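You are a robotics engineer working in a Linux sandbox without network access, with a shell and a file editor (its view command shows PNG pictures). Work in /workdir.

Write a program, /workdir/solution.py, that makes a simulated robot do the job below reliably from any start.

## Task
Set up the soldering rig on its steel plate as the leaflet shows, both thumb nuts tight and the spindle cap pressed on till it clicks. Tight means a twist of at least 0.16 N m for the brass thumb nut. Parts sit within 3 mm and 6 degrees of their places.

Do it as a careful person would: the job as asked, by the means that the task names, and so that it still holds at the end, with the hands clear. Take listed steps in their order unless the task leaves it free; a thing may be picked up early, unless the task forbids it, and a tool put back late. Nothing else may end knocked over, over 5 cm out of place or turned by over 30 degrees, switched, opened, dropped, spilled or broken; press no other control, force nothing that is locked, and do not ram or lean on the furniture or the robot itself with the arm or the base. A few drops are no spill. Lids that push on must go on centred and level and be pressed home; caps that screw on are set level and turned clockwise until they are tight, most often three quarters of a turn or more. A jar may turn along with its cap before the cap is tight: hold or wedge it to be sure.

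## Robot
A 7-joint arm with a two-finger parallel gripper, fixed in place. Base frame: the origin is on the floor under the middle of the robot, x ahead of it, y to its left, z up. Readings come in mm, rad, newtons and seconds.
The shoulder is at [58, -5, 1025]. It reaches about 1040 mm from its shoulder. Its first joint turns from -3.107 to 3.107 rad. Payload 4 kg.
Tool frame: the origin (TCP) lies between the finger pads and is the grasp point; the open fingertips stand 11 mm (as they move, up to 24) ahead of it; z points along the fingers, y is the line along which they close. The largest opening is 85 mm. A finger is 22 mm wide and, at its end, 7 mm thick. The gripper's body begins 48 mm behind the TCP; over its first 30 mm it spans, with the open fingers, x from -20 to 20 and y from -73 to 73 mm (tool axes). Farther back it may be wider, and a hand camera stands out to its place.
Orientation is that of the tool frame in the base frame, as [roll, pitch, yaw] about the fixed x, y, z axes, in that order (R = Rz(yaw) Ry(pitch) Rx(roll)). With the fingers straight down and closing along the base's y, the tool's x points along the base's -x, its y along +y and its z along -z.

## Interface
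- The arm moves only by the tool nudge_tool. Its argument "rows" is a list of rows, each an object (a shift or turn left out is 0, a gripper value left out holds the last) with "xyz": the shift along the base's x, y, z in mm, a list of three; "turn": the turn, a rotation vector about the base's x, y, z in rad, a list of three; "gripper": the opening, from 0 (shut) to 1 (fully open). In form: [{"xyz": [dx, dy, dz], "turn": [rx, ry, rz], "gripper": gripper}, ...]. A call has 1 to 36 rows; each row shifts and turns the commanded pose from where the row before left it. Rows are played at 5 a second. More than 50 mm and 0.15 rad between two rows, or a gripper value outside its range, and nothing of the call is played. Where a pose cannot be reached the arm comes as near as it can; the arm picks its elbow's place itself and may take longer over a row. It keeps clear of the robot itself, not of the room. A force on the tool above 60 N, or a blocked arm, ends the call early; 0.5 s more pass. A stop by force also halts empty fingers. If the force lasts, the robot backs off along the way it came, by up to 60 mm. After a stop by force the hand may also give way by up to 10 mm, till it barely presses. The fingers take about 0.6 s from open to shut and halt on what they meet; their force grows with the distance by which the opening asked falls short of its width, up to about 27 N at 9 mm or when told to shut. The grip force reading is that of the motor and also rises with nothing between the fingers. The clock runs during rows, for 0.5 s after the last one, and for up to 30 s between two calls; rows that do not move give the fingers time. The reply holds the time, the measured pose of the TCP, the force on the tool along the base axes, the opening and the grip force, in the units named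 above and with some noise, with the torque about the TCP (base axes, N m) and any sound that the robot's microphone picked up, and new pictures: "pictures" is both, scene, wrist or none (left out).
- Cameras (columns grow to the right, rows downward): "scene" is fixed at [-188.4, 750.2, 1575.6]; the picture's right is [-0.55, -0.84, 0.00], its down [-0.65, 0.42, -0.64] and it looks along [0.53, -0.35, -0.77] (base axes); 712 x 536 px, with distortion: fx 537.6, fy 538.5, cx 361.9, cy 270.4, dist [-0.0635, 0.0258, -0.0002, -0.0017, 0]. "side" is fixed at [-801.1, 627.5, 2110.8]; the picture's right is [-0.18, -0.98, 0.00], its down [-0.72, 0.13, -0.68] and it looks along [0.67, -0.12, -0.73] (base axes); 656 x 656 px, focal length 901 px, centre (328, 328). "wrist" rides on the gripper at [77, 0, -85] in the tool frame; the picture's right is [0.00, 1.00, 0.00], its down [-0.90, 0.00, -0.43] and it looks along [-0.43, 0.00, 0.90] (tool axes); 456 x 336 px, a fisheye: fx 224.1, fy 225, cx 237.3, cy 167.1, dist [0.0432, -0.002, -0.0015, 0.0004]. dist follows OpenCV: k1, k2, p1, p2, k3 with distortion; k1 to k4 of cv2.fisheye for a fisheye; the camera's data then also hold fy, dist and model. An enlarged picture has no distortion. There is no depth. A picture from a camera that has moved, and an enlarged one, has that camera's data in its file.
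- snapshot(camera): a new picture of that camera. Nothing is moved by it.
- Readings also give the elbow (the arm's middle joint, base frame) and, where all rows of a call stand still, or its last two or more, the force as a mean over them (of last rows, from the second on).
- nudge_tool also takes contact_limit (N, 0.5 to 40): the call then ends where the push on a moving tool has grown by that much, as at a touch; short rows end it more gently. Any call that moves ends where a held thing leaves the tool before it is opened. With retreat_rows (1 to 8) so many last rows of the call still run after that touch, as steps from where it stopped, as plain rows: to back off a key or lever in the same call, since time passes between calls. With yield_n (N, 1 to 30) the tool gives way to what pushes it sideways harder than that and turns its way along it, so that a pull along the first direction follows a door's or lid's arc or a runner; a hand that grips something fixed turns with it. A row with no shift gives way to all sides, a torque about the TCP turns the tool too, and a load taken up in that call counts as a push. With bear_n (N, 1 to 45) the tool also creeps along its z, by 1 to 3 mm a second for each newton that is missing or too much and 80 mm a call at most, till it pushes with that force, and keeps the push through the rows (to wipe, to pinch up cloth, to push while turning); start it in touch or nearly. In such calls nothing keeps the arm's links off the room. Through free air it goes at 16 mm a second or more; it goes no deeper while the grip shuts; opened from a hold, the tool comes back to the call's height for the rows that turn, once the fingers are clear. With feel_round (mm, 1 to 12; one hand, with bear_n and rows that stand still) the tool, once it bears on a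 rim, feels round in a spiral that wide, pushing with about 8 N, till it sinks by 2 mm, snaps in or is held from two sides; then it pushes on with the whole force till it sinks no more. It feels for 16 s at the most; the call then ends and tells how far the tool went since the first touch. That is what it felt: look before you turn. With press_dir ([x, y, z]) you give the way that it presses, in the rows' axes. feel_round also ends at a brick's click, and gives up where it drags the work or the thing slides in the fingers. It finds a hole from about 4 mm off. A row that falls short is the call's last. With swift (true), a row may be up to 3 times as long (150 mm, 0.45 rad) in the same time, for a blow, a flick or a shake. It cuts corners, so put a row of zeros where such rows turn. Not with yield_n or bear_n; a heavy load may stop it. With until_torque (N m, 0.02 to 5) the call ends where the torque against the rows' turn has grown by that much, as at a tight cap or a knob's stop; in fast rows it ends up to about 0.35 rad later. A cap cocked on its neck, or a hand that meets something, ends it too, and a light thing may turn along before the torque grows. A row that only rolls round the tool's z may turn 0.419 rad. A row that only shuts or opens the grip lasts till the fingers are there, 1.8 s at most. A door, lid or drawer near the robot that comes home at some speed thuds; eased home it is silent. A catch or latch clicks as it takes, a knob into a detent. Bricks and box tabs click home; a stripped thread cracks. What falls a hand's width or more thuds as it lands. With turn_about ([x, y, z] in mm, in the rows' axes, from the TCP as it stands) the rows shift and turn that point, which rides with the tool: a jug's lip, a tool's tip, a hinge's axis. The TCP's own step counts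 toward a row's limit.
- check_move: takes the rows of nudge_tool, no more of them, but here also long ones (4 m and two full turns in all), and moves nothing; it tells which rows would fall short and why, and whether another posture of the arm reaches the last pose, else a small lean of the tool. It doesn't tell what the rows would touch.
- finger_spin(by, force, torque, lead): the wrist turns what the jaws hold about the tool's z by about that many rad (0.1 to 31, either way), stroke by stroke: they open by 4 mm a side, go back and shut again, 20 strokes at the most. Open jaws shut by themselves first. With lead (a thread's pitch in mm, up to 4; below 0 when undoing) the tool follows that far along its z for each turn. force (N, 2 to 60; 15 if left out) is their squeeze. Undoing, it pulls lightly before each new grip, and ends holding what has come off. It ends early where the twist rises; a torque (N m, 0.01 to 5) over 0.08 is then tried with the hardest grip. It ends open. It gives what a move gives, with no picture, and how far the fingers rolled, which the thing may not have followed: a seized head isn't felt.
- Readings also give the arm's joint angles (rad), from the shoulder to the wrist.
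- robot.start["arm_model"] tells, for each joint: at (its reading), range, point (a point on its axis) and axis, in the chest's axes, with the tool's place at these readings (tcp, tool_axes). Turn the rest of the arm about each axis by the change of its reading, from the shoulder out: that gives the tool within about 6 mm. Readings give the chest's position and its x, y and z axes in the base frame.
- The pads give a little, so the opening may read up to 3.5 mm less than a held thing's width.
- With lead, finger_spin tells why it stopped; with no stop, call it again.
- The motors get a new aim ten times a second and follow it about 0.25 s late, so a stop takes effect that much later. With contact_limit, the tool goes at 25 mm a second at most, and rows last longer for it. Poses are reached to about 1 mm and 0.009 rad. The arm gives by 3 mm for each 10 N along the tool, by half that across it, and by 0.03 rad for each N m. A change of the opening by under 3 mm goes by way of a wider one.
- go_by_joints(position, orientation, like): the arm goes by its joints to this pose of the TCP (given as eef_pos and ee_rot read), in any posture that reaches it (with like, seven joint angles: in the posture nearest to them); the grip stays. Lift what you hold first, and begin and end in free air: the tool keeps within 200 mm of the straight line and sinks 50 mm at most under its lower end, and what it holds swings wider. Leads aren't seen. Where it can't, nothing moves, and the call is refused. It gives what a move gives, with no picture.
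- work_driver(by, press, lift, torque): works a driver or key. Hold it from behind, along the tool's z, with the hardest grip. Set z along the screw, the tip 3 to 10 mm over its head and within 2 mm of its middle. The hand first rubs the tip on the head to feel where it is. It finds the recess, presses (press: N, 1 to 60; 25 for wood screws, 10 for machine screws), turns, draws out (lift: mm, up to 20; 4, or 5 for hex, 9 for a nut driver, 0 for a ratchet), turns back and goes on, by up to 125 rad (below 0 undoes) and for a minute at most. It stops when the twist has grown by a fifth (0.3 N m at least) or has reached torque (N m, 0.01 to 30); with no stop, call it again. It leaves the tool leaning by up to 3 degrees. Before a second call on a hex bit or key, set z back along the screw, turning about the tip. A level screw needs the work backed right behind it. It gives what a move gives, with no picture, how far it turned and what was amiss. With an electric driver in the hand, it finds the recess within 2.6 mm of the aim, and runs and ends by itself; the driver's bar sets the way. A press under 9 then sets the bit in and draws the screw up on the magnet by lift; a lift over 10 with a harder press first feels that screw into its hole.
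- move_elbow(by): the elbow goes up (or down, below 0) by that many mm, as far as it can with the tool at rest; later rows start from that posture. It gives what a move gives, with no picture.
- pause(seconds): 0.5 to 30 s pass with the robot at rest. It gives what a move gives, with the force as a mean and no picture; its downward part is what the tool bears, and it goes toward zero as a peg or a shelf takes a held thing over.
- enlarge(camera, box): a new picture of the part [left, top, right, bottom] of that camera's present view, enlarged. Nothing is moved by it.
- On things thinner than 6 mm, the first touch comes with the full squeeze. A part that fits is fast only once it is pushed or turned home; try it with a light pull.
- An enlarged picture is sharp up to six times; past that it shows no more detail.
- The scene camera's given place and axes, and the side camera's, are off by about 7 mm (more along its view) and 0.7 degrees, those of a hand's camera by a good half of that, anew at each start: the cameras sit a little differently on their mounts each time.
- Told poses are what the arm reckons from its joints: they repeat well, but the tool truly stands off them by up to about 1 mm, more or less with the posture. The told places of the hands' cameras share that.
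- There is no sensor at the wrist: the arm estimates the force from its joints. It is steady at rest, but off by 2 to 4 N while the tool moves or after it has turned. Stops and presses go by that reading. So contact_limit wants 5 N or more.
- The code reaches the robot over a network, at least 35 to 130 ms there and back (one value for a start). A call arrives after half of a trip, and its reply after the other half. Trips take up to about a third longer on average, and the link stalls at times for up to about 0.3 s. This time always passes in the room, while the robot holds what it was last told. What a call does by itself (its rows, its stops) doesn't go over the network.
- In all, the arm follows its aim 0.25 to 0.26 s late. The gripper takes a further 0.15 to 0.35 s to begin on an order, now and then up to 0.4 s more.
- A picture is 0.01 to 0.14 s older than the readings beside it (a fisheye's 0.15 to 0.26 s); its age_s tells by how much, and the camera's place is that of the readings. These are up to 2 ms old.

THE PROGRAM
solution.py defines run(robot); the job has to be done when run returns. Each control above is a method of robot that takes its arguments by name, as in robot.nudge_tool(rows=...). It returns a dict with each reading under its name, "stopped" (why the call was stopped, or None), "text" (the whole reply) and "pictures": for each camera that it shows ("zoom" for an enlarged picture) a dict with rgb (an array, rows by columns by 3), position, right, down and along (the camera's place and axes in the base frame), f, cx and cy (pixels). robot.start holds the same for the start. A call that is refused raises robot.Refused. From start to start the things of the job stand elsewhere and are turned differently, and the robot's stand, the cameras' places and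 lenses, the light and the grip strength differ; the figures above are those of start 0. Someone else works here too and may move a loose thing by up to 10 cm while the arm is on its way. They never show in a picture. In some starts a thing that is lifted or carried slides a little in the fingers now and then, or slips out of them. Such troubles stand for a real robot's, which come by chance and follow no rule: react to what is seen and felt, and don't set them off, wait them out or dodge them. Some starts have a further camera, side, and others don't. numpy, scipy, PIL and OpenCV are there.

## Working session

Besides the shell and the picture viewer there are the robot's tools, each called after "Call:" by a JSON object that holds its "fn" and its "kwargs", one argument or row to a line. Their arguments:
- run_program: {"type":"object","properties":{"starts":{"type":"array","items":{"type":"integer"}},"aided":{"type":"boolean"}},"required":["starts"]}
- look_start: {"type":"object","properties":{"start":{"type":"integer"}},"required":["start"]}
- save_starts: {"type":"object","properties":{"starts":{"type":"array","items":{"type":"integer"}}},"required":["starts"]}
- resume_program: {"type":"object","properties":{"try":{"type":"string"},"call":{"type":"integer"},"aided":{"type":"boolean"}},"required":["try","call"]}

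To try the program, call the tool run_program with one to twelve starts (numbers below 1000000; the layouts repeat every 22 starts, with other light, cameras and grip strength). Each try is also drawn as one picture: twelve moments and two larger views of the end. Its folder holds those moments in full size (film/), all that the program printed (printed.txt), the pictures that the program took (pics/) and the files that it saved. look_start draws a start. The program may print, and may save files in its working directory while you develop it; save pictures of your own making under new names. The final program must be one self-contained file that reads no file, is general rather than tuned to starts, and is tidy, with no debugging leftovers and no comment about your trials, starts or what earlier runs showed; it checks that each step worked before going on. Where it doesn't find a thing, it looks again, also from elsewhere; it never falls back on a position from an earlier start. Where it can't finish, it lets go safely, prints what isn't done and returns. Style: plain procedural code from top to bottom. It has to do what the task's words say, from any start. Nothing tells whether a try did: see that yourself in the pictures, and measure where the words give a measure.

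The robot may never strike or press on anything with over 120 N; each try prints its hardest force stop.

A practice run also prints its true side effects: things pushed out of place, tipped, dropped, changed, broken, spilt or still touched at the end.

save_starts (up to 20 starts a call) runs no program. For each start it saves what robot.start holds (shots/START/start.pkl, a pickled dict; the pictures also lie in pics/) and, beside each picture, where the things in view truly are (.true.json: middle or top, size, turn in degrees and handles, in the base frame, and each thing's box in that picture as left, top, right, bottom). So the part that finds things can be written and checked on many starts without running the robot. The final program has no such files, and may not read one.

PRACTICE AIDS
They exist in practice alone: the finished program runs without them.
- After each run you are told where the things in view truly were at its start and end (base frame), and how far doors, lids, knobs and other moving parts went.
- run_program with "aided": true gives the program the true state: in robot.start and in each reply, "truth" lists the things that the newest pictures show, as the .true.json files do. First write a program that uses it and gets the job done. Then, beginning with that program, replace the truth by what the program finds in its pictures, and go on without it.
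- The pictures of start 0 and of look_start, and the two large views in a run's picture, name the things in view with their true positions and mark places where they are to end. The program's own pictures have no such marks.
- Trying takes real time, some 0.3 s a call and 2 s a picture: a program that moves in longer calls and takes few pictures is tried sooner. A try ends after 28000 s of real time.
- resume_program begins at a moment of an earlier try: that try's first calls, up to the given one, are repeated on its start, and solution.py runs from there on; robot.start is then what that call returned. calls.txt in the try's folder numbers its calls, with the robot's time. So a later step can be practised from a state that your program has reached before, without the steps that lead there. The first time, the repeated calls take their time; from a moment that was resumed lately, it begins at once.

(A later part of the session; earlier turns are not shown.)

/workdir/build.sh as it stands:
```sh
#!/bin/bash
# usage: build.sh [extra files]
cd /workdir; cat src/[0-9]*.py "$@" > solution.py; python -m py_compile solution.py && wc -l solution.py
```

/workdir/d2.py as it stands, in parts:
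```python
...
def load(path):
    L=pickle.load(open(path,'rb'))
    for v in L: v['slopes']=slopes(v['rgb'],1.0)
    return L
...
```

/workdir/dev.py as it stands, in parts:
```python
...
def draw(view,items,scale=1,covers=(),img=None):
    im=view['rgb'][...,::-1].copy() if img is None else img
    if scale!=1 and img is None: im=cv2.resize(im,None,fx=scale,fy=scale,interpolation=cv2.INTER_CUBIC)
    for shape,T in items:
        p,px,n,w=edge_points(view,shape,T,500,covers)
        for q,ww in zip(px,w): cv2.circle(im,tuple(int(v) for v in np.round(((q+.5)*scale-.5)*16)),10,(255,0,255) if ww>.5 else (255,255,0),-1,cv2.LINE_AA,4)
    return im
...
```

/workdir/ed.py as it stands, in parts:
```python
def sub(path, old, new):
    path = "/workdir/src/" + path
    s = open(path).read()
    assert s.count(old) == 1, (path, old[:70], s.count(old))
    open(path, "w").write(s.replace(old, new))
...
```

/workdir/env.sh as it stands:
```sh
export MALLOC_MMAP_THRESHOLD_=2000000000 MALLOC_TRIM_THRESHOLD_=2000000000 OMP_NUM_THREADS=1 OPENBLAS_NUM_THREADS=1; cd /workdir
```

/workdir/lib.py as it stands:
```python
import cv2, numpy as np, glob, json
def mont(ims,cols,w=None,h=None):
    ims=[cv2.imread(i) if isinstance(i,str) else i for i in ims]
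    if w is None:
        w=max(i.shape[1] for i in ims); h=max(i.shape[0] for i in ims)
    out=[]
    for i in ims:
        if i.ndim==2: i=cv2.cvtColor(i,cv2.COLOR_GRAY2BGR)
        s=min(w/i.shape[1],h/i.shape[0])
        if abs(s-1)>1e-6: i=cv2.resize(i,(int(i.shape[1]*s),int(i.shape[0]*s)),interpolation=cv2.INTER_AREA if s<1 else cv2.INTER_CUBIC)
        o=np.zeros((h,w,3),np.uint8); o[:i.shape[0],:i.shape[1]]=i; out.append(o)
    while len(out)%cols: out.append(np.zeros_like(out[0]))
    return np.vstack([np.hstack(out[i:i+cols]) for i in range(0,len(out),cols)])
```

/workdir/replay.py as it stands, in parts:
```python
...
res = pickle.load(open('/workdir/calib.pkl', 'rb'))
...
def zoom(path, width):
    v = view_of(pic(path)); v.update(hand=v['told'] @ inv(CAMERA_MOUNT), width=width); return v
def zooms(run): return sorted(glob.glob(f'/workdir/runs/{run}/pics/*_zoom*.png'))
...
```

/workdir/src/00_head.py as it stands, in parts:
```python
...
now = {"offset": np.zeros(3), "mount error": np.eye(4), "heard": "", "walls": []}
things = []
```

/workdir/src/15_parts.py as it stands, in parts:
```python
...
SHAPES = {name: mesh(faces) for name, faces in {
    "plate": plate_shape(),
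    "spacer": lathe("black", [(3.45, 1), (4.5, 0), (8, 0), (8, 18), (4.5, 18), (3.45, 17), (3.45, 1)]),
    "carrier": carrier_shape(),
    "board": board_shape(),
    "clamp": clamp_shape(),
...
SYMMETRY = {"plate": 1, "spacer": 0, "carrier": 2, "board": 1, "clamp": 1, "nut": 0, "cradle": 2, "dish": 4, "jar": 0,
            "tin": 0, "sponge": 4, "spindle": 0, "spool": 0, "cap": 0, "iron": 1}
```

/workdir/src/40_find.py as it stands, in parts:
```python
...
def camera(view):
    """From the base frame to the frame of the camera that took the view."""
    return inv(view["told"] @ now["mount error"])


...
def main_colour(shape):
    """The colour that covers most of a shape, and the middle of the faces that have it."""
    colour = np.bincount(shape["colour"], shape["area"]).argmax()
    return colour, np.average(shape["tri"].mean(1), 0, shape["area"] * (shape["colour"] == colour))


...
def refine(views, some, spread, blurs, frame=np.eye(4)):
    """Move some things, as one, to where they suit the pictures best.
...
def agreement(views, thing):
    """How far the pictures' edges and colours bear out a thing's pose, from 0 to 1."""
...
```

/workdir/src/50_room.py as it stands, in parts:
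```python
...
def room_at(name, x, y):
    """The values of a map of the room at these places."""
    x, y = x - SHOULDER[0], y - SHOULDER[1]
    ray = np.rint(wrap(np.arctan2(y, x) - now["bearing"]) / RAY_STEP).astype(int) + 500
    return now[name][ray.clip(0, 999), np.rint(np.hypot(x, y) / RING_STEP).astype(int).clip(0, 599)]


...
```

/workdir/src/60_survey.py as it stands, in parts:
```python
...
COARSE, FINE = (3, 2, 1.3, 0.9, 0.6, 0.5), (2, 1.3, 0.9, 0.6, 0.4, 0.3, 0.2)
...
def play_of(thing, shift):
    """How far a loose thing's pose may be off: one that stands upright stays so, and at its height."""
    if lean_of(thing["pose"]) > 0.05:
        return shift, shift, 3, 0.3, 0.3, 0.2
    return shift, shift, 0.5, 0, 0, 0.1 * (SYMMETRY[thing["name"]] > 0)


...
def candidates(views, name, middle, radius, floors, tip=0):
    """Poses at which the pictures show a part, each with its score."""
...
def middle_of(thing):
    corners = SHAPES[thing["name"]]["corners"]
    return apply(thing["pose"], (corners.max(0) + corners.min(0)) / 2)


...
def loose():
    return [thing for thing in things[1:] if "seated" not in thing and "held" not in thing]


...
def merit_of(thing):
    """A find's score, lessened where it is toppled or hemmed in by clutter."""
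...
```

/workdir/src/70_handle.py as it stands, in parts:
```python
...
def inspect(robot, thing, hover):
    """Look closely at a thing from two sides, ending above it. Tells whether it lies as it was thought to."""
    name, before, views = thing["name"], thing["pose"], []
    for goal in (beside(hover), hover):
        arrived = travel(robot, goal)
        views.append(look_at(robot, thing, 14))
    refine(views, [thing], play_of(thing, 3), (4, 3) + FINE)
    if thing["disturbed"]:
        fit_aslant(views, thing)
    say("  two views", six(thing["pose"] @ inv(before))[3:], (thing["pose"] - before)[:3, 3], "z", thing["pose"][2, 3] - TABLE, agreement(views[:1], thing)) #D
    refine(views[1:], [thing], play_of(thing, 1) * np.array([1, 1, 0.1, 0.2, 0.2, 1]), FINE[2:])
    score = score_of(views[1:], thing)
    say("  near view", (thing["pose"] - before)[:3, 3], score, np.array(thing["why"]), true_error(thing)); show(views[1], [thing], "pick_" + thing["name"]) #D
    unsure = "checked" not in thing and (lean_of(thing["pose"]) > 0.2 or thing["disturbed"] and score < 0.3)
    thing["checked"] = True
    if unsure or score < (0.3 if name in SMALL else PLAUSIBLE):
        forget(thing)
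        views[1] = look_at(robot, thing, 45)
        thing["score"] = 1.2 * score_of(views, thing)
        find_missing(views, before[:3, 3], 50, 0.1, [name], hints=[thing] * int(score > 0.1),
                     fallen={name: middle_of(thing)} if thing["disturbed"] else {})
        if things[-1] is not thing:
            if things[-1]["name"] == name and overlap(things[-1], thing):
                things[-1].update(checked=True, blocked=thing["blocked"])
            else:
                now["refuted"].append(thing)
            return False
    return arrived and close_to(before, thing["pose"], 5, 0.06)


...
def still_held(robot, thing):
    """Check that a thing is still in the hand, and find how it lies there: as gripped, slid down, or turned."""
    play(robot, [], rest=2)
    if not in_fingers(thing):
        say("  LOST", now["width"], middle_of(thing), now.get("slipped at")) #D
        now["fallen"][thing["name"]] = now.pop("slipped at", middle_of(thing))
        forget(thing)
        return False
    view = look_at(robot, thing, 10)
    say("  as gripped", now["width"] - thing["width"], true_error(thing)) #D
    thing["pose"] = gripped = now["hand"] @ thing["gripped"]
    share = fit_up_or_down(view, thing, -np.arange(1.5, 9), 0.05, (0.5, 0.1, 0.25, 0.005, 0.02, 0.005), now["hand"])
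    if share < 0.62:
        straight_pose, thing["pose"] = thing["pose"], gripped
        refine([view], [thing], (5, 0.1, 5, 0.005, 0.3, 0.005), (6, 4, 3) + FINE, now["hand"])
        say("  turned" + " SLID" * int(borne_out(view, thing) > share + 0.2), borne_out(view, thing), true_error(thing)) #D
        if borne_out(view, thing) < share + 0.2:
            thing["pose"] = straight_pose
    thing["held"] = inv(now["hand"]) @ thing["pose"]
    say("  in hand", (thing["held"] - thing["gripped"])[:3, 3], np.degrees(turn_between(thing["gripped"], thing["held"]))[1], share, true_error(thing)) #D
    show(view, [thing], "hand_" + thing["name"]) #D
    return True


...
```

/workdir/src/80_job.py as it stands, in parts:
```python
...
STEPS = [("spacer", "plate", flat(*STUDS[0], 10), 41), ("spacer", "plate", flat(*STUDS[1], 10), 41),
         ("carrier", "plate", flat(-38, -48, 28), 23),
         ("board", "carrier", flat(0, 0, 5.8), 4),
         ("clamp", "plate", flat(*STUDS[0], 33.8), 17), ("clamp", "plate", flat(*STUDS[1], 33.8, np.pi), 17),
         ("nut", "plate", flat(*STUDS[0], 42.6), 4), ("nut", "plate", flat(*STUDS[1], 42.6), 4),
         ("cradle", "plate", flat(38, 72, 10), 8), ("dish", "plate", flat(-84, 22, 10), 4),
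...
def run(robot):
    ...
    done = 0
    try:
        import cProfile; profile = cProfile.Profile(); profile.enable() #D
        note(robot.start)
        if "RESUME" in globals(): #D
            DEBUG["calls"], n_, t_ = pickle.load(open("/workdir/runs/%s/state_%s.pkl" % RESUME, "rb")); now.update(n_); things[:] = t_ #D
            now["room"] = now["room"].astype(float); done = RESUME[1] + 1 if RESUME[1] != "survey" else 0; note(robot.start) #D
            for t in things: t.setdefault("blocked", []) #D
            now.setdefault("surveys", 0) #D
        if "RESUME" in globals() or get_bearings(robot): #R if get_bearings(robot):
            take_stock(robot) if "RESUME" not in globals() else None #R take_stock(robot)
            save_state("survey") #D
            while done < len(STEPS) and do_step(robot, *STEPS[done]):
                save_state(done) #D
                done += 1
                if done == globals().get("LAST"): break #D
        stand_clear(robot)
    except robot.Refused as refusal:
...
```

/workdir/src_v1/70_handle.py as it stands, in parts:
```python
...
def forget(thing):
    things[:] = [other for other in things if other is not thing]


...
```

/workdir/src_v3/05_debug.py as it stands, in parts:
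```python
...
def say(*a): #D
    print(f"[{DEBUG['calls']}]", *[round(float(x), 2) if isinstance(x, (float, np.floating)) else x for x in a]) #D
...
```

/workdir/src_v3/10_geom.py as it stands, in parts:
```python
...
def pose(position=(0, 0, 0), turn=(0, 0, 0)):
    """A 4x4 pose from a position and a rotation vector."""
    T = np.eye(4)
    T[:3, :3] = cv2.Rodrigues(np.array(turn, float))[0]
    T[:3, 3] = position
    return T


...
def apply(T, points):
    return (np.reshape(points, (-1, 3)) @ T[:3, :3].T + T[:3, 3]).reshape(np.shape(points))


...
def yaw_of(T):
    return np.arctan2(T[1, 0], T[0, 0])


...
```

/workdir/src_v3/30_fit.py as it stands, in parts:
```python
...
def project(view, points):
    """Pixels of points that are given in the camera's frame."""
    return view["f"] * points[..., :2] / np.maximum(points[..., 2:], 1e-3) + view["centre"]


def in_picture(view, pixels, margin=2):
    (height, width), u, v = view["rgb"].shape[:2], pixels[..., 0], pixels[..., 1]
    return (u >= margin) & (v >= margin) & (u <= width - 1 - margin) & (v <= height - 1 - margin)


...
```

```bash
cd /workdir; cat x_drop.py; cat replay.py; cat events.sh; ls runs | tr '\n' ' '; cat ed.py
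```

```text
# development only: let parts go in mid-carry to exercise the recovery code
_play, _sits_right = play, sits_right
def play(robot, rows, rest=0, **options):
    held = [t for t in things if "held" in t]
    far = sum(norm(r.get("xyz", [0, 0, 0])[:2]) for r in rows)
    if DEBUG.get("drop") and held and far > 40 and not options:
        DEBUG["drop"] = False
        k = int(DEBUG["rng"].integers(0, max(len(rows) - 1, 1)))
        rows = [dict(r) for r in rows[:min(k + 4, 36)]]; k = min(k, len(rows) - 1)
        rows[k]["gripper"] = float(min((held[0]["width"] + 12) / 85, 1))
        _play(robot, rows, rest=3)
        say("  DROPPED", held[0]["name"], k, now["hand"][:3, 3], corners_of(held[0])[:, 2].min() - TABLE)
        _play(robot, straight(now["hand"], moved(now["hand"], (0, 0, 40))), rest=1)
        _play(robot, [dict(gripper=0)], rest=1)
        return False
    return _play(robot, rows, rest, **options)
def tighten(robot, thing):
    note(robot.finger_spin(by=4, lead=1, torque=0.24, force=15)); return True
def sits_right(robot, thing):
    return thing["name"] == "nut" or _sits_right(robot, thing)
NEEDS = dict(carrier="spacer", board="carrier", clamp="board", nut="clamp", sponge="dish", spool="spindle", cap="spool", iron="cradle")
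def run(robot):
    robot = Counting(robot)
    note(robot.start)
    rng = DEBUG["rng"] = np.random.default_rng(int(abs(robot.start["pictures"]["scene"]["position"]).sum() * 100) + SALT)
    failed = []
    try:
        get_bearings(robot); take_stock(robot); save_state("survey")
        for k, step in enumerate(STEPS):
            if NEEDS.get(step[0]) in failed or step[0] in failed:
                failed.append(step[0]); continue
            DEBUG["drop"] = rng.random() < ODDS.get(step[0], 0.4)
            if not do_step(robot, *step):
                failed.append(step[0]); say("FAILED", step[0])
                if any("held" in t for t in things): stand_clear(robot)
                KIT.remove(step[0]) if step[0] in missing() else None
            save_state(k)
        stand_clear(robot)
    except Exception:
        import traceback; print(traceback.format_exc())
    print("ALL DONE" if not failed else f"Not done {failed}", time.process_time())
    print(" " * 2500)
SALT = 1
ODDS = dict(spacer=0.2, clamp=0.25, nut=0.25, board=0.5, carrier=0.45)
from d2 import *
import d2
res = pickle.load(open('/workdir/calib.pkl', 'rb'))
def pic(path):
    j = json.load(open(path[:-4] + '.json')); j = {k: (np.array(v) if isinstance(v, list) else v) for k, v in j.items()}
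    j['rgb'] = np.ascontiguousarray(cv2.imread(path)[..., ::-1]); return j
def zoom(path, width):
    v = view_of(pic(path)); v.update(hand=v['told'] @ inv(CAMERA_MOUNT), width=width); return v
def zooms(run): return sorted(glob.glob(f'/workdir/runs/{run}/pics/*_zoom*.png'))
def bearings(run):
    now.clear(); things.clear(); now.update({'offset': np.zeros(3), 'mount error': np.eye(4), 'heard': ''})
    if isinstance(run, int):
        L = survey_log(run); S = [v for v in L if v['tag'] == 'survey']; F = [v for v in L if v['tag'] == 'fing']; lay = run
        class Rb: start = pickle.load(open(f'/workdir/shots/{run}/start.pkl', 'rb'))
    else:
        Z = zooms(run); S = [zoom(p, 85.2) for p in Z[:15]]; F = [zoom(p, w) for p, w in zip(Z[15:17], (49, 85))]; lay = int(run.split('start')[1]) % 22
        class Rb: start = dict(pictures=dict(scene=pic(f'/workdir/runs/{run}/pics/000_scene.png'), wrist=None))
    d2.survey = lambda r, a: S; d2.look_at_fingers = lambda r: F
    get_bearings(Rb)
    return lay, S
if __name__ == '__main__':
    d2.say = lambda *a: None
    for run in sys.argv[1:]:
        t = time.time(); lay, S = bearings(int(run) if run.isdigit() else run); P = res[lay][1]; out = []
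        for g in things:
            d = min([norm((g['pose'] - T)[:3, 3]) for n, T in P if n == g['name']] + [999])
            if d > 4 or g['score'] < .16 or lean_of(g['pose']) > .05: out.append(f"{g['name']} d{d:.1f} s{g['score']:.2f} l{np.degrees(lean_of(g['pose'])):.0f}")
        print(run, int(time.time() - t), missing(), ' | '.join(out), flush=True)
        for g in sorted(DEBUG['found'], key=merit_of, reverse=True)[:4] if any(lean_of(g['pose']) > .1 for g in DEBUG['found']) else []:
            print('      ', g['name'], g['pose'][:3, 3], f"l{np.degrees(lean_of(g['pose'])):.0f} s{g['score']:.2f} m{merit_of(g):.2f}", np.array(g['why']), round(g['spill'], 2), flush=True)
        pickle.dump((dict(now), list(things)), open(f'/tmp/state_{run}.pkl', 'wb'))
#!/bin/bash
# events.sh RUN... : the unusual lines of tries
for r in "$@"; do echo "== $r"; awk '
/STATE survey/ {on=1}
/found/ && !on && /TRUE/ {split($0,a,"TRUE d=\\["); split(a[2],b," "); if ((b[1]^2+b[2]^2>64) && $3!="nut" && $3!="cap") print "survey: "$0}
!on {next}
/ cost / && !/route/ {part=$2; if ($4+0>6 || $5=="False") print; next}
/DROPPED|FAILED|check |FELT|LOST|NO PLAN|NO WAY|gone|found|look round|route cost|Not done|ALL DONE|Traceback|Error|NOT FIXED|SLID|strokes|UNFOLD|refused/ && !/   > / {print part": "$0; next}
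/   \+ / && !/force on the tool changed|went since the first|heard: snap|\[.stops so far: [0-9]+(, the hardest at [0-9]+ N)?.\]|torque against/ {print part": "$0}
' runs/$r/printed.txt | cut -c1-${W:-140} | head -${N:-22}; done
002_start0 003_start0 004_start8 005_start8 006_start8 007_start8 008_start0 008_start16 008_start19 008_start2 009_start1 009_start10 009_start11 009_start12 009_start13 009_start3 009_start4 009_start5 009_start6 009_start7 009_start8 009_start9 010_start14 010_start15 010_start17 010_start18 011_start0 011_start1 011_start8 012_start0 013_start0 014_start0 015_start0 016_start0 017_start0 018_start0 019_start0 020_start0 021_start23 021_start25 021_start26 021_start27 021_start28 021_start29 021_start30 021_start31 022_start23 022_start24 022_start25 022_start26 022_start28 022_start33 023_start24 024_start23 024_start24 024_start51 024_start56 025_start24 026_start44 026_start45 026_start51 026_start54 026_start56 026_start57 026_start58 026_start59 026_start60 026_start61 026_start62 026_start63 028_start49 028_start52 028_start53 028_start56 028_start58 028_start59 028_start60 028_start62 028_start63 029_start53 030_start53 def sub(path, old, new):
    path = "/workdir/src/" + path
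    s = open(path).read()
    assert s.count(old) == 1, (path, old[:70], s.count(old))
    open(path, "w").write(s.replace(old, new))
def between(path, start, end, new):
    path = "/workdir/src/" + path
    s = open(path).read()
    a = s.index(start); b = s.index(end, a) if end else len(s)
    open(path, "w").write(s[:a] + new + s[b:])
```

```bash
. /workdir/env.sh; python3 - <<'E'
from ed import *
sub("70_handle.py", '''middle_of(thing), now.get("slipped at")) #D
        now["fallen"][thing["name"]] = now.pop("slipped at", middle_of(thing))''', '''middle_of(thing)) #D
        now["fallen"][thing["name"]] = middle_of(thing)''')
sub("80_job.py", '''            now.setdefault("surveys", 0) #D
''', '''            now.setdefault("surveys", 0); now.setdefault("fallen", {}) #D
            if globals().get("LOST"): t = min((t for t in loose() if t["name"] == STEPS[done][0]), key=lambda t: 0); forget(t); now["fallen"][t["name"]] = now["hand"][:3, 3] #D
''')
E
sed -i "s/'mount error': np.eye(4), 'heard': ''}/'mount error': np.eye(4), 'heard': '', 'walls': []}/" replay.py
./build.sh; cat d2.py | head -30; (time python3 replay.py 028_start53 028_start49 028_start63 028_start60 > /tmp/a.txt 2>&1 &) ; time python3 replay.py 028_start52 028_start58 028_start62 026_start44 ; sleep 20; cat /tmp/a.txt
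```

```text
1878 solution.py
import pickle, glob, json, time, sys, os
from lib import mont
from truth import truth
for _f in sorted(glob.glob('/workdir/src/[0-9]*.py')): exec(compile(open(_f).read(),_f,'exec'))
np.set_printoptions(precision=2, suppress=True, linewidth=200)
R=np.radians
def load(path):
    L=pickle.load(open(path,'rb'))
    for v in L: v['slopes']=slopes(v['rgb'],1.0)
    return L
def survey_log(i): return load(glob.glob(f'/workdir/runs/0[01][089]_start{i}/log.pkl')[0] if i!=8 and i!=0 else f'/workdir/runs/{"009" if i==8 else "008"}_start{i}/log.pkl')
NAMES={'steel base plate':'plate','green carrier plate':'carrier','blue repair board':'board','black spacer':'spacer','red toe clamp':'clamp','reel spindle':'spindle','blue solder spool':'spool','square steel dish':'dish','yellow tip sponge':'sponge','brass wool tin':'tin','shut flux jar':'jar','grey iron cradle':'cradle','cordless iron':'iron','brass thumb nut':'nut'}
def true_pose(t):
    n=NAMES[t['name']]; T=flat(t['centre'][0],t['centre'][1],t['foot_top_z'][0],R(t['yaw']))
    if n=='clamp': T=T@flat(0,0,0,np.pi)@flat(-7,0,0)
    if n=='iron': T=T@flat(0,0,0,np.pi)
    return n,T
def true_poses(i): return [true_pose(t)+(t['tilt'],) for t in truth(i%22)]
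def draw(view,items,scale=1,covers=(),img=None,gain=1):
    im=np.clip(view['rgb'][...,::-1]*float(gain),0,255).astype('u1').copy() if img is None else img
    if scale!=1 and img is None: im=cv2.resize(im,None,fx=scale,fy=scale,interpolation=cv2.INTER_CUBIC)
    for shape,T in items:
        p,px,n,w=edge_points(view,shape,T,300,covers)
        for q,ww in zip(px,w): cv2.circle(im,tuple(int(v) for v in np.round(((q+.5)*scale-.5)*16)),10,(255,0,255) if ww>.5 else (255,255,0),-1,cv2.LINE_AA,4)
    return im
def six(x): return pose(x[:3],x[3:6])
def calib_truth(i,L):
    F=[v for v in L if v['tag']=='fing']; S=[v for v in L if v['tag']=='survey']
    P=[T for n,T,_ in true_poses(i) if n=='plate'][0]
    tf=[(v,SHAPES['pad'],(lambda x,v=v,s=s: inv(CAMERA_MOUNT@six(x))@pad_pose(v['width']+x[6],s)),()) for v in F for s in (1,-1)]
028_start52 116 [] cap d999.0 s0.61 l0 | nut d314.7 s0.45 l0 | iron d72.9 s0.19 l0
028_start58 102 ['carrier'] cap d999.0 s0.52 l0 | nut d175.9 s0.31 l0
028_start62 95 ['carrier'] cap d999.0 s0.51 l0 | nut d62.7 s0.32 l0 | tin d0.5 s0.11 l0
       tin [674.98 327.34 740.03] l0 s0.11 m0.11 [0.39 0.49] 0
       carrier [330.76 230.39 753.13] l0 s0.26 m0.03 [0.54 0.78] 0
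       carrier [304.71 259.89 753.82] l0 s0.04 m0.02 [0.23 0.57] 0
       carrier [355.64 209.69 754.06] l0 s0.04 m0.01 [0.24 0.62] 0
026_start44 77 [] cap d999.0 s0.53 l0 | nut d241.3 s0.43 l0
028_start53 149 ['carrier'] nut d289.4 s0.30 l0 | cap d999.0 s0.41 l0 | tin d1.2 s0.13 l0 | spindle d503.1 s0.12 l101
       carrier [319.86 332.4  754.47] l0 s0.24 m0.05 [0.53 0.73] 0
       spindle [  5.76 743.5  748.11] l101 s0.12 m0.04 [0.37 0.73] 0
       carrier [292.88 361.34 755.11] l0 s0.07 m0.03 [0.3  0.58] 0
       spindle [263.14 312.26 740.17] l0 s0.26 m0.03 [0.55 0.75] 0
028_start49 86 [] cap d999.0 s0.50 l0 | nut d202.3 s0.42 l0
028_start63 93 ['carrier'] cap d999.0 s0.55 l0 | nut d241.3 s0.46 l0
       spacer [ 19.8  521.2  747.78] l0 s0.24 m0.24 [0.7  0.23] 0
       carrier [158.62 397.   754.38] l0 s0.10 m0.05 [0.36 0.56] 0
       carrier [182.04 368.71 753.88] l0 s0.31 m0.05 [0.6  0.71] 0
       carrier [204.09 342.26 754.3 ] l0 s0.09 m0.02 [0.34 0.57] 0
real	6m33.724s
user	6m24.874s
sys	0m2.030s
```

```bash
cd /workdir; diff src_v3/60_survey.py src/60_survey.py | head -120; diff src_v3/50_room.py src/50_room.py; grep -a "found carrier" runs/028_start{58,62,53,63}/printed.txt | head -8
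```

```text
8a9,11
> # By how many degrees each part may lie tipped over.
> TIPS = {"spacer": (90,), "clamp": (90, 180, 270), "nut": (45, 90, 135, 180), "cradle": (90, 180), "dish": (180,),
>         "jar": (90, 180), "tin": (90, 180), "sponge": (90,), "spindle": (96, 180), "spool": (90,), "cap": (90, 180)}
75c78
< def candidates(views, name, middle, radius, floors, toppled=False):
---
> def candidates(views, name, middle, radius, floors, tip=0):
77d79
<     turns = toppled_turns(name) if toppled else upright_turns(name)
80,82c82,84
<     for T in guesses(views, name, turns, middle, radius, floors, 6 if small else 3):
<         centre = apply(T, SHAPES[name]["corners"]).mean(0)
<         for flip in (0, np.pi) if SYMMETRY[name] == 1 and not toppled else (0,):
---
>     for T in guesses(views, name, turns_of(name, tip), middle, radius, floors, 6 if small and not tip else 3):
>         centre = apply(T, main_colour(SHAPES[name])[1])
>         for flip in (0, np.pi) if SYMMETRY[name] == 1 else (0,):
84a87,88
>             if floors is HEAPS:
>                 fit_aslant(views, thing)
99,101c103,105
<         top = PLATE_TOP - 3 if other["name"] == "plate" else corners[:, 2].max()
<         return (spot > corners.min(0) - 5).all() and (spot < np.r_[corners.max(0)[:2], top] + 5).all()
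<     return inside(a, b) or inside(b, a)
---
>         top = PLATE_TOP if other["name"] == "plate" else corners[:, 2].max() + (-2 if "seated" in other else 5)
>         return (spot > corners.min(0) - 5).all() and (spot < np.r_[corners.max(0)[:2] + 5, top]).all()
>     return inside(a, b) or (b["name"] != "plate" and inside(b, a))
127c131
<     halo = corners[(ways @ corners.T).argmax(1)] + 16 * ways
---
>     halo = (corners[(ways @ corners.T).argmax(1)] + middle_of(thing)) / 2 + 22 * ways
139,140c143,144
< def find_missing(views, middle, radius, least, names=KIT, any_way_up=True, hints=()):
<     """Search the pictures for the parts whose places are not known."""
---
> def find_missing(views, middle, radius, least, names=KIT, any_way_up=True, hints=(), fallen=()):
>     """Search the pictures for the parts whose places are not known; round where one fell, also on top of other things."""
143,149c147,158
<         floors = [(0, "ground"), (8, "wood")] + [(PLATE_TOP, "steel")] * ("first room" in now)
<         if any_way_up and name not in ("carrier", "board"):
<             found += candidates(views, name, middle, radius, floors, toppled=True)
<         if name in STANDS:
<             floors = [STANDS[name]] + floors * any_way_up
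<         found += candidates(views, name, middle, radius, floors)
<     for thing in sorted(found, key=lambda thing: -merit_of(thing) * 0.3 ** doubts_about(thing)):
---
>         floors = [(0, "ground"), (8, "wood")]
>         for tip in (0, *TIPS.get(name, ()) * any_way_up):
>             stand = [STANDS[name]] if name in STANDS and not tip else []
>             found += candidates(views, name, middle, radius, stand + floors * (any_way_up or not stand), tip)
>             if name in fallen:
>                 found += candidates(views, name, fallen[name], min(radius, 110), HEAPS, tip)
> 
>     def promise(thing):
>         away = norm((middle_of(thing) - fallen[thing["name"]])[:2]) if thing["name"] in fallen else np.inf
>         return merit_of(thing) * 0.3 ** doubts_about(thing) * (1 + 2 * np.exp(-(away / 130) ** 2))
> 
>     for thing in sorted(found, key=promise, reverse=True):
168c177
<     now.update(bearing=bearing(middle), refuted=[], stands=[], surveys=0, lens=robot.start["pictures"]["wrist"])
---
>     now.update(bearing=bearing(middle), refuted=[], stands=[], fallen={}, surveys=0, lens=robot.start["pictures"]["wrist"])
214c223,224
<         if agreement(views, thing) < WORTH_A_LOOK:
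---
>         in_view = any(in_picture(view, project(view, apply(camera(view), middle_of(thing))), 10) for view in views)
>         if in_view and agreement(views, thing) < WORTH_A_LOOK:
221c231
<     find_missing(views, things[0]["pose"][:3, 3], 600, WORTH_A_LOOK, hints=hints)
---
>     find_missing(views, things[0]["pose"][:3, 3], 600, WORTH_A_LOOK, hints=hints, fallen=now["fallen"])
36,39c36,39
< def behind_walls(places, table, wall):
<     """Which places lie behind a wall: beyond a straight edge of the table that has the wall's colour next to it."""
<     behind = np.zeros(table.shape, bool)
<     rim = table & grown(~table, 3) & grown(wall & ~table, 61)
---
> def find_walls(places, table, wall):
>     """The walls, as directions and distances from the shoulder: straight edges of the table with a wall's colour beyond."""
>     walls = []
>     spots = places[table & grown(~table, 3) & grown(wall & ~table, 61)]
44d43
<         spots = places[rim & ~grown(behind, 41)]
49,50c48,50
<             behind |= places @ ways[way] > 3 * step + 22
<     return behind
---
>             walls.append((ways[way], 3.0 * step + 22))
>             spots = spots[spots @ ways[way] < 3 * step - 18]
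>     return walls
59c59
<     votes = np.zeros((*grid.shape[:2], 4), np.uint8)
---
>     votes = np.zeros((*grid.shape[:2], 5), np.uint8)
66c66,67
<         marks = np.dstack([known | (wood | bare) & calm, wide, wood & ~known, (np.abs(red + 0.1) < 0.06) & calm & ~known])
---
>         wall = (np.abs(red + 0.1) < 0.06) & calm & ~known
>         marks = np.dstack([known | (wood | bare) & calm, wide, wood & ~known, wall, np.ones_like(wall)])
70c71,72
<     plain, wide, wood, wall = (votes > 0).transpose(2, 0, 1)
---
>     now["marks"] = np.where(grown(votes[..., 4] == 0, 9)[..., None], (votes > 0) | now.get("marks", False), votes > 0)
>     plain, wide, wood, wall, _ = now["marks"].transpose(2, 0, 1)
73c75,76
<     behind = behind_walls(grid[..., :2] - np.float32(SHOULDER[:2]), table, wall)
---
>     now["walls"] = find_walls(grid[..., :2] - np.float32(SHOULDER[:2]), table, wall)
>     behind = wall_gap(grid) < 0
runs/028_start58/printed.txt:[24] found carrier [292.77 269.04 753.59] 0.0 0.22 0.15 TRUE d=[ 1.2  1.  -0.1] tilt=0/0
runs/028_start62/printed.txt:[24] found carrier [330.69 230.56 753.1 ] 0.0 0.26 0.2 TRUE d=[-0.7 -0.6  0.4] tilt=0/0
runs/028_start62/printed.txt:[125] found carrier [330.33 230.07 753.07] 0.0 0.24 0.13 TRUE d=[-0.3 -1.1  0.4] tilt=0/0
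runs/028_start62/printed.txt:[133] found carrier [330.8  229.2  753.82] 0.0 0.26 0.26 TRUE d=[-0.8 -0.2 -0.3] tilt=0/0
runs/028_start53/printed.txt:[24] found carrier [319.8  332.43 754.52] 0.0 0.24 0.15 TRUE d=[ 1.2 -1.4 -1. ] tilt=0/0
runs/028_start63/printed.txt:[24] found carrier [181.92 368.75 753.88] 0.0 0.31 0.17 TRUE d=[ 1.1 -0.7 -0.4] tilt=0/0
```

```bash
. /workdir/env.sh; python3 - <<'E'
from ed import *
sub("60_survey.py", '''    halo = (corners[(ways @ corners.T).argmax(1)] + middle_of(thing)) / 2 + 22 * ways
    merit *= np.mean(room_at("remoteness", *halo.T[:2]) < 10) ** 2
''', '''    rim = corners[(ways @ corners.T).argmax(1)]
    halos = np.array([rim + 16 * ways, (rim + middle_of(thing)) / 2 + 22 * ways])
    merit *= np.mean(room_at("remoteness", *halos.T[:2]).min(1) < 10) ** 2
''')
E
(time python3 replay.py 028_start53 028_start63 028_start56 > /tmp/a.txt 2>&1 &) ; time python3 replay.py 028_start58 028_start62 026_start54; sleep 20; cat /tmp/a.txt
```

```text
028_start58 120 [] cap d999.0 s0.52 l0 | nut d175.9 s0.31 l0
028_start62 125 [] cap d999.0 s0.51 l0 | nut d62.7 s0.32 l0 | tin d0.5 s0.11 l0
       tin [674.98 327.34 740.03] l0 s0.11 m0.11 [0.39 0.49] 0
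       tin [524.19 642.34 766.4 ] l93 s0.05 m0.00 [0.26 0.48] 0
       tin [524.29 646.2  771.21] l161 s0.06 m0.00 [0.3  0.47] 0
       tin [563.64 583.5  764.39] l82 s0.07 m0.00 [0.32 0.46] 0
026_start54 96 [] nut d287.7 s0.37 l0 | cap d999.0 s0.48 l0 | iron d4.4 s0.22 l0
028_start53 150 [] nut d289.4 s0.30 l0 | cap d999.0 s0.41 l0 | tin d1.2 s0.13 l0
       spindle [263.14 312.26 740.17] l0 s0.26 m0.26 [0.55 0.75] 0
       spindle [263.5  312.8  791.74] l173 s0.07 m0.04 [0.28 0.72] 0
       spindle [  5.76 743.5  748.11] l101 s0.12 m0.03 [0.37 0.73] 0
       spindle [455.27 755.66 749.89] l89 s0.10 m0.02 [0.36 0.63] 0
028_start63 109 [] cap d999.0 s0.55 l0 | nut d241.3 s0.46 l0
       spacer [ 19.8  521.2  747.78] l0 s0.24 m0.24 [0.7  0.23] 0
       spacer [ 28.76 526.25 753.48] l93 s0.05 m0.02 [0.31 0.25] 0.0
       spacer [ 98.59 836.75 739.96] l0 s0.08 m0.01 [0.35 0.43] 0
       spacer [  4.46 930.69 739.91] l0 s0.05 m0.01 [0.28 0.38] 0
028_start56 92 [] cap d999.0 s0.43 l0 | nut d72.6 s0.22 l0 | spindle d1.1 s0.14 l0 | tin d1.9 s0.13 l0
real	5m45.063s
user	5m11.594s
sys	0m14.577s

real	5m54.461s
user	5m20.365s
sys	0m15.425s
```

```bash
. /workdir/env.sh; grep -a "iron" runs/028_start52/printed.txt | head -5; cat > d57.py <<'E'
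from replay import *
d2.say = lambda *a: None
for run in sys.argv[1:]:
    n_, t_ = pickle.load(open(f'/tmp/state_{run}.pkl', 'rb')); now.clear(); now.update(n_); things[:] = [t for t in t_ if t['name'] != 'iron']
    S = [zoom(p, 85.2) for p in zooms(run)[:15]]
    c = candidates(S, 'iron', things[0]['pose'][:3, 3], 560, [(0, 'ground'), (8, 'wood')])
    P = [T for n, T in res[int(run.split('start')[1]) % 22][1] if n == 'iron']
    for t in c: print(run, t['pose'][:3, 3], round(np.degrees(yaw_of(t['pose']))), round(t['score'], 3), round(merit_of(t), 3), np.array(t['why']), norm((t['pose'] - P[0])[:3, 3]).round(1) if P else None)
    best = max(c, key=merit_of)
    ims = []
    for v in S:
        px = project(v, apply(camera(v), middle_of(best)))
        if in_picture(v, px, 30): ims.append(draw(v, [(SHAPES['iron'], camera(v) @ best['pose'])]))
    cv2.imwrite('/tmp/o.png', mont(ims[:6], 3) if len(ims) else ims)
E
python3 d57.py 026_start54 028_start52; grep -n "def mont" -A8 lib.py
```

```text
[24] found iron [518.67  31.68 739.87] 0.0 0.29 0.16 TRUE d=[-0.2 -0.6 -0.4] tilt=0/0
[1095] iron cost 0.66 True gap 6 pick [-171.87   10.     -0.  ] place [-269.59   10.01   -0.  ]
026_start54 [465.79 122.99 739.87] 26 0.243 0.243 [0.58 0.52] 1.2
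026_start54 [399.75  90.12 739.94] -153 0.107 0.074 [0.39 0.48] 74.2
026_start54 [474.06 130.91 740.02] 29 0.152 0.152 [0.47 0.46] 11.5
026_start54 [409.88  95.01 739.9 ] -153 0.104 0.104 [0.39 0.45] 62.9
026_start54 [454.86 118.33 740.04] 27 0.146 0.146 [0.46 0.46] 12.4
026_start54 [388.12  84.02 739.95] -153 0.052 0.019 [0.29 0.4 ] 87.3
028_start52 [518.74  31.47 739.87] -167 0.286 0.286 [0.67 0.4 ] 0.7
028_start52 [589.63  48.27 739.99] 13 0.194 0.194 [0.56 0.37] 72.9
028_start52 [530.67  34.32 739.97] -167 0.178 0.178 [0.55 0.35] 12.4
028_start52 [592.36  48.63 739.86] 13 0.2 0.2 [0.57 0.38] 75.7
028_start52 [579.91  45.83 739.97] 13 0.19 0.19 [0.56 0.36] 62.9
028_start52 [518.58  31.46 739.9 ] -167 0.282 0.282 [0.67 0.4 ] 0.7
2:def mont(ims,cols,w=None,h=None):
3-    ims=[cv2.imread(i) if isinstance(i,str) else i for i in ims]
4-    if w is None:
5-        w=max(i.shape[1] for i in ims); h=max(i.shape[0] for i in ims)
6-    out=[]
7-    for i in ims:
8-        if i.ndim==2: i=cv2.cvtColor(i,cv2.COLOR_GRAY2BGR)
9-        s=min(w/i.shape[1],h/i.shape[0])
10-        if abs(s-1)>1e-6: i=cv2.resize(i,(int(i.shape[1]*s),int(i.shape[0]*s)),interpolation=cv2.INTER_AREA if s<1 else cv2.INTER_CUBIC)
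```

```bash
. /workdir/env.sh; python3 - <<'E'
from ed import *
sub("60_survey.py", '''        centre = apply(T, main_colour(SHAPES[name])[1])
        for flip in (0, np.pi) if SYMMETRY[name] == 1 else (0,):
            thing = dict(name=name, pose=pose(centre, (0, 0, flip)) @ pose(-centre) @ T)
''', '''        for start in both_ways(name, T):
            thing = dict(name=name, pose=start)
''')
sub("60_survey.py", '''def candidates(''', '''def both_ways(name, T):
    """A part's pose and, if its ends differ, that pose with the ends swapped."""
    centre = apply(T, main_colour(SHAPES[name])[1])
    return [T] + [pose(centre, (0, 0, np.pi)) @ pose(-centre) @ T] * (SYMMETRY[name] == 1)


def candidates(''')
sub("70_handle.py", '''    refine(views, [thing], play_of(thing, 3), (4, 3) + FINE)
    if thing["disturbed"]:
''', '''    trials = [dict(name=name, pose=start) for start in both_ways(name, before)]
    for trial in trials:
        refine(views, [trial], play_of(trial, 3), (4, 3) + FINE)
    if len(trials) > 1: say("  ends", [round(agreement(views, trial), 2) for trial in trials], "FLIPPED" * int(agreement(views, trials[1]) > agreement(views, trials[0]))) #D
    thing["pose"] = max(trials, key=lambda trial: agreement(views, trial))["pose"]
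    if thing["disturbed"]:
''')
E
sed -i 's/DROPPED|FAILED|/DROPPED|FLIPPED|ELBOW|FAILED|/' events.sh
./build.sh; grep -n "seated" src/70_handle.py src/80_job.py
```

```text
1888 solution.py
src/70_handle.py:132:    thing.pop("seated", None)
src/80_job.py:92:    thing.update(pose=min(alike(name, target), key=lambda T: norm(turn_between(T, thing["pose"]))), seated=True)
src/80_job.py:147:            thing["seated"] = True
```

```bash
. /workdir/env.sh; python3 - <<'E'
s = open('x_drop.py').read()
a = s.index('def tighten'); b = s.index('NEEDS =')
s = s[:a] + s[b:]
s = s.replace('SALT = 1', 'SALT = 2').replace('ODDS.get(step[0], 0.4)', 'ODDS.get(step[0], 0.13)').replace('ODDS = dict(spacer=0.2, clamp=0.25, nut=0.25, board=0.5, carrier=0.45)', 'ODDS = dict(spacer=0.12, clamp=0.1, nut=0.1, board=0.3, carrier=0.5)').replace('_play, _sits_right = play, sits_right', '_play = play')
open('x_drop2.py', 'w').write(s)
E
./build.sh x_drop2.py; python3 -m pyflakes solution.py 2>/dev/null | head; df -h /workdir | tail -1; free -m
```

```text
1930 solution.py
/dev/vda        252G  7.7G   74G  10% /
               total        used        free      shared  buff/cache   available
Mem:            3984         346        3426          13         449        3638
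Swap:              0           0           0
```

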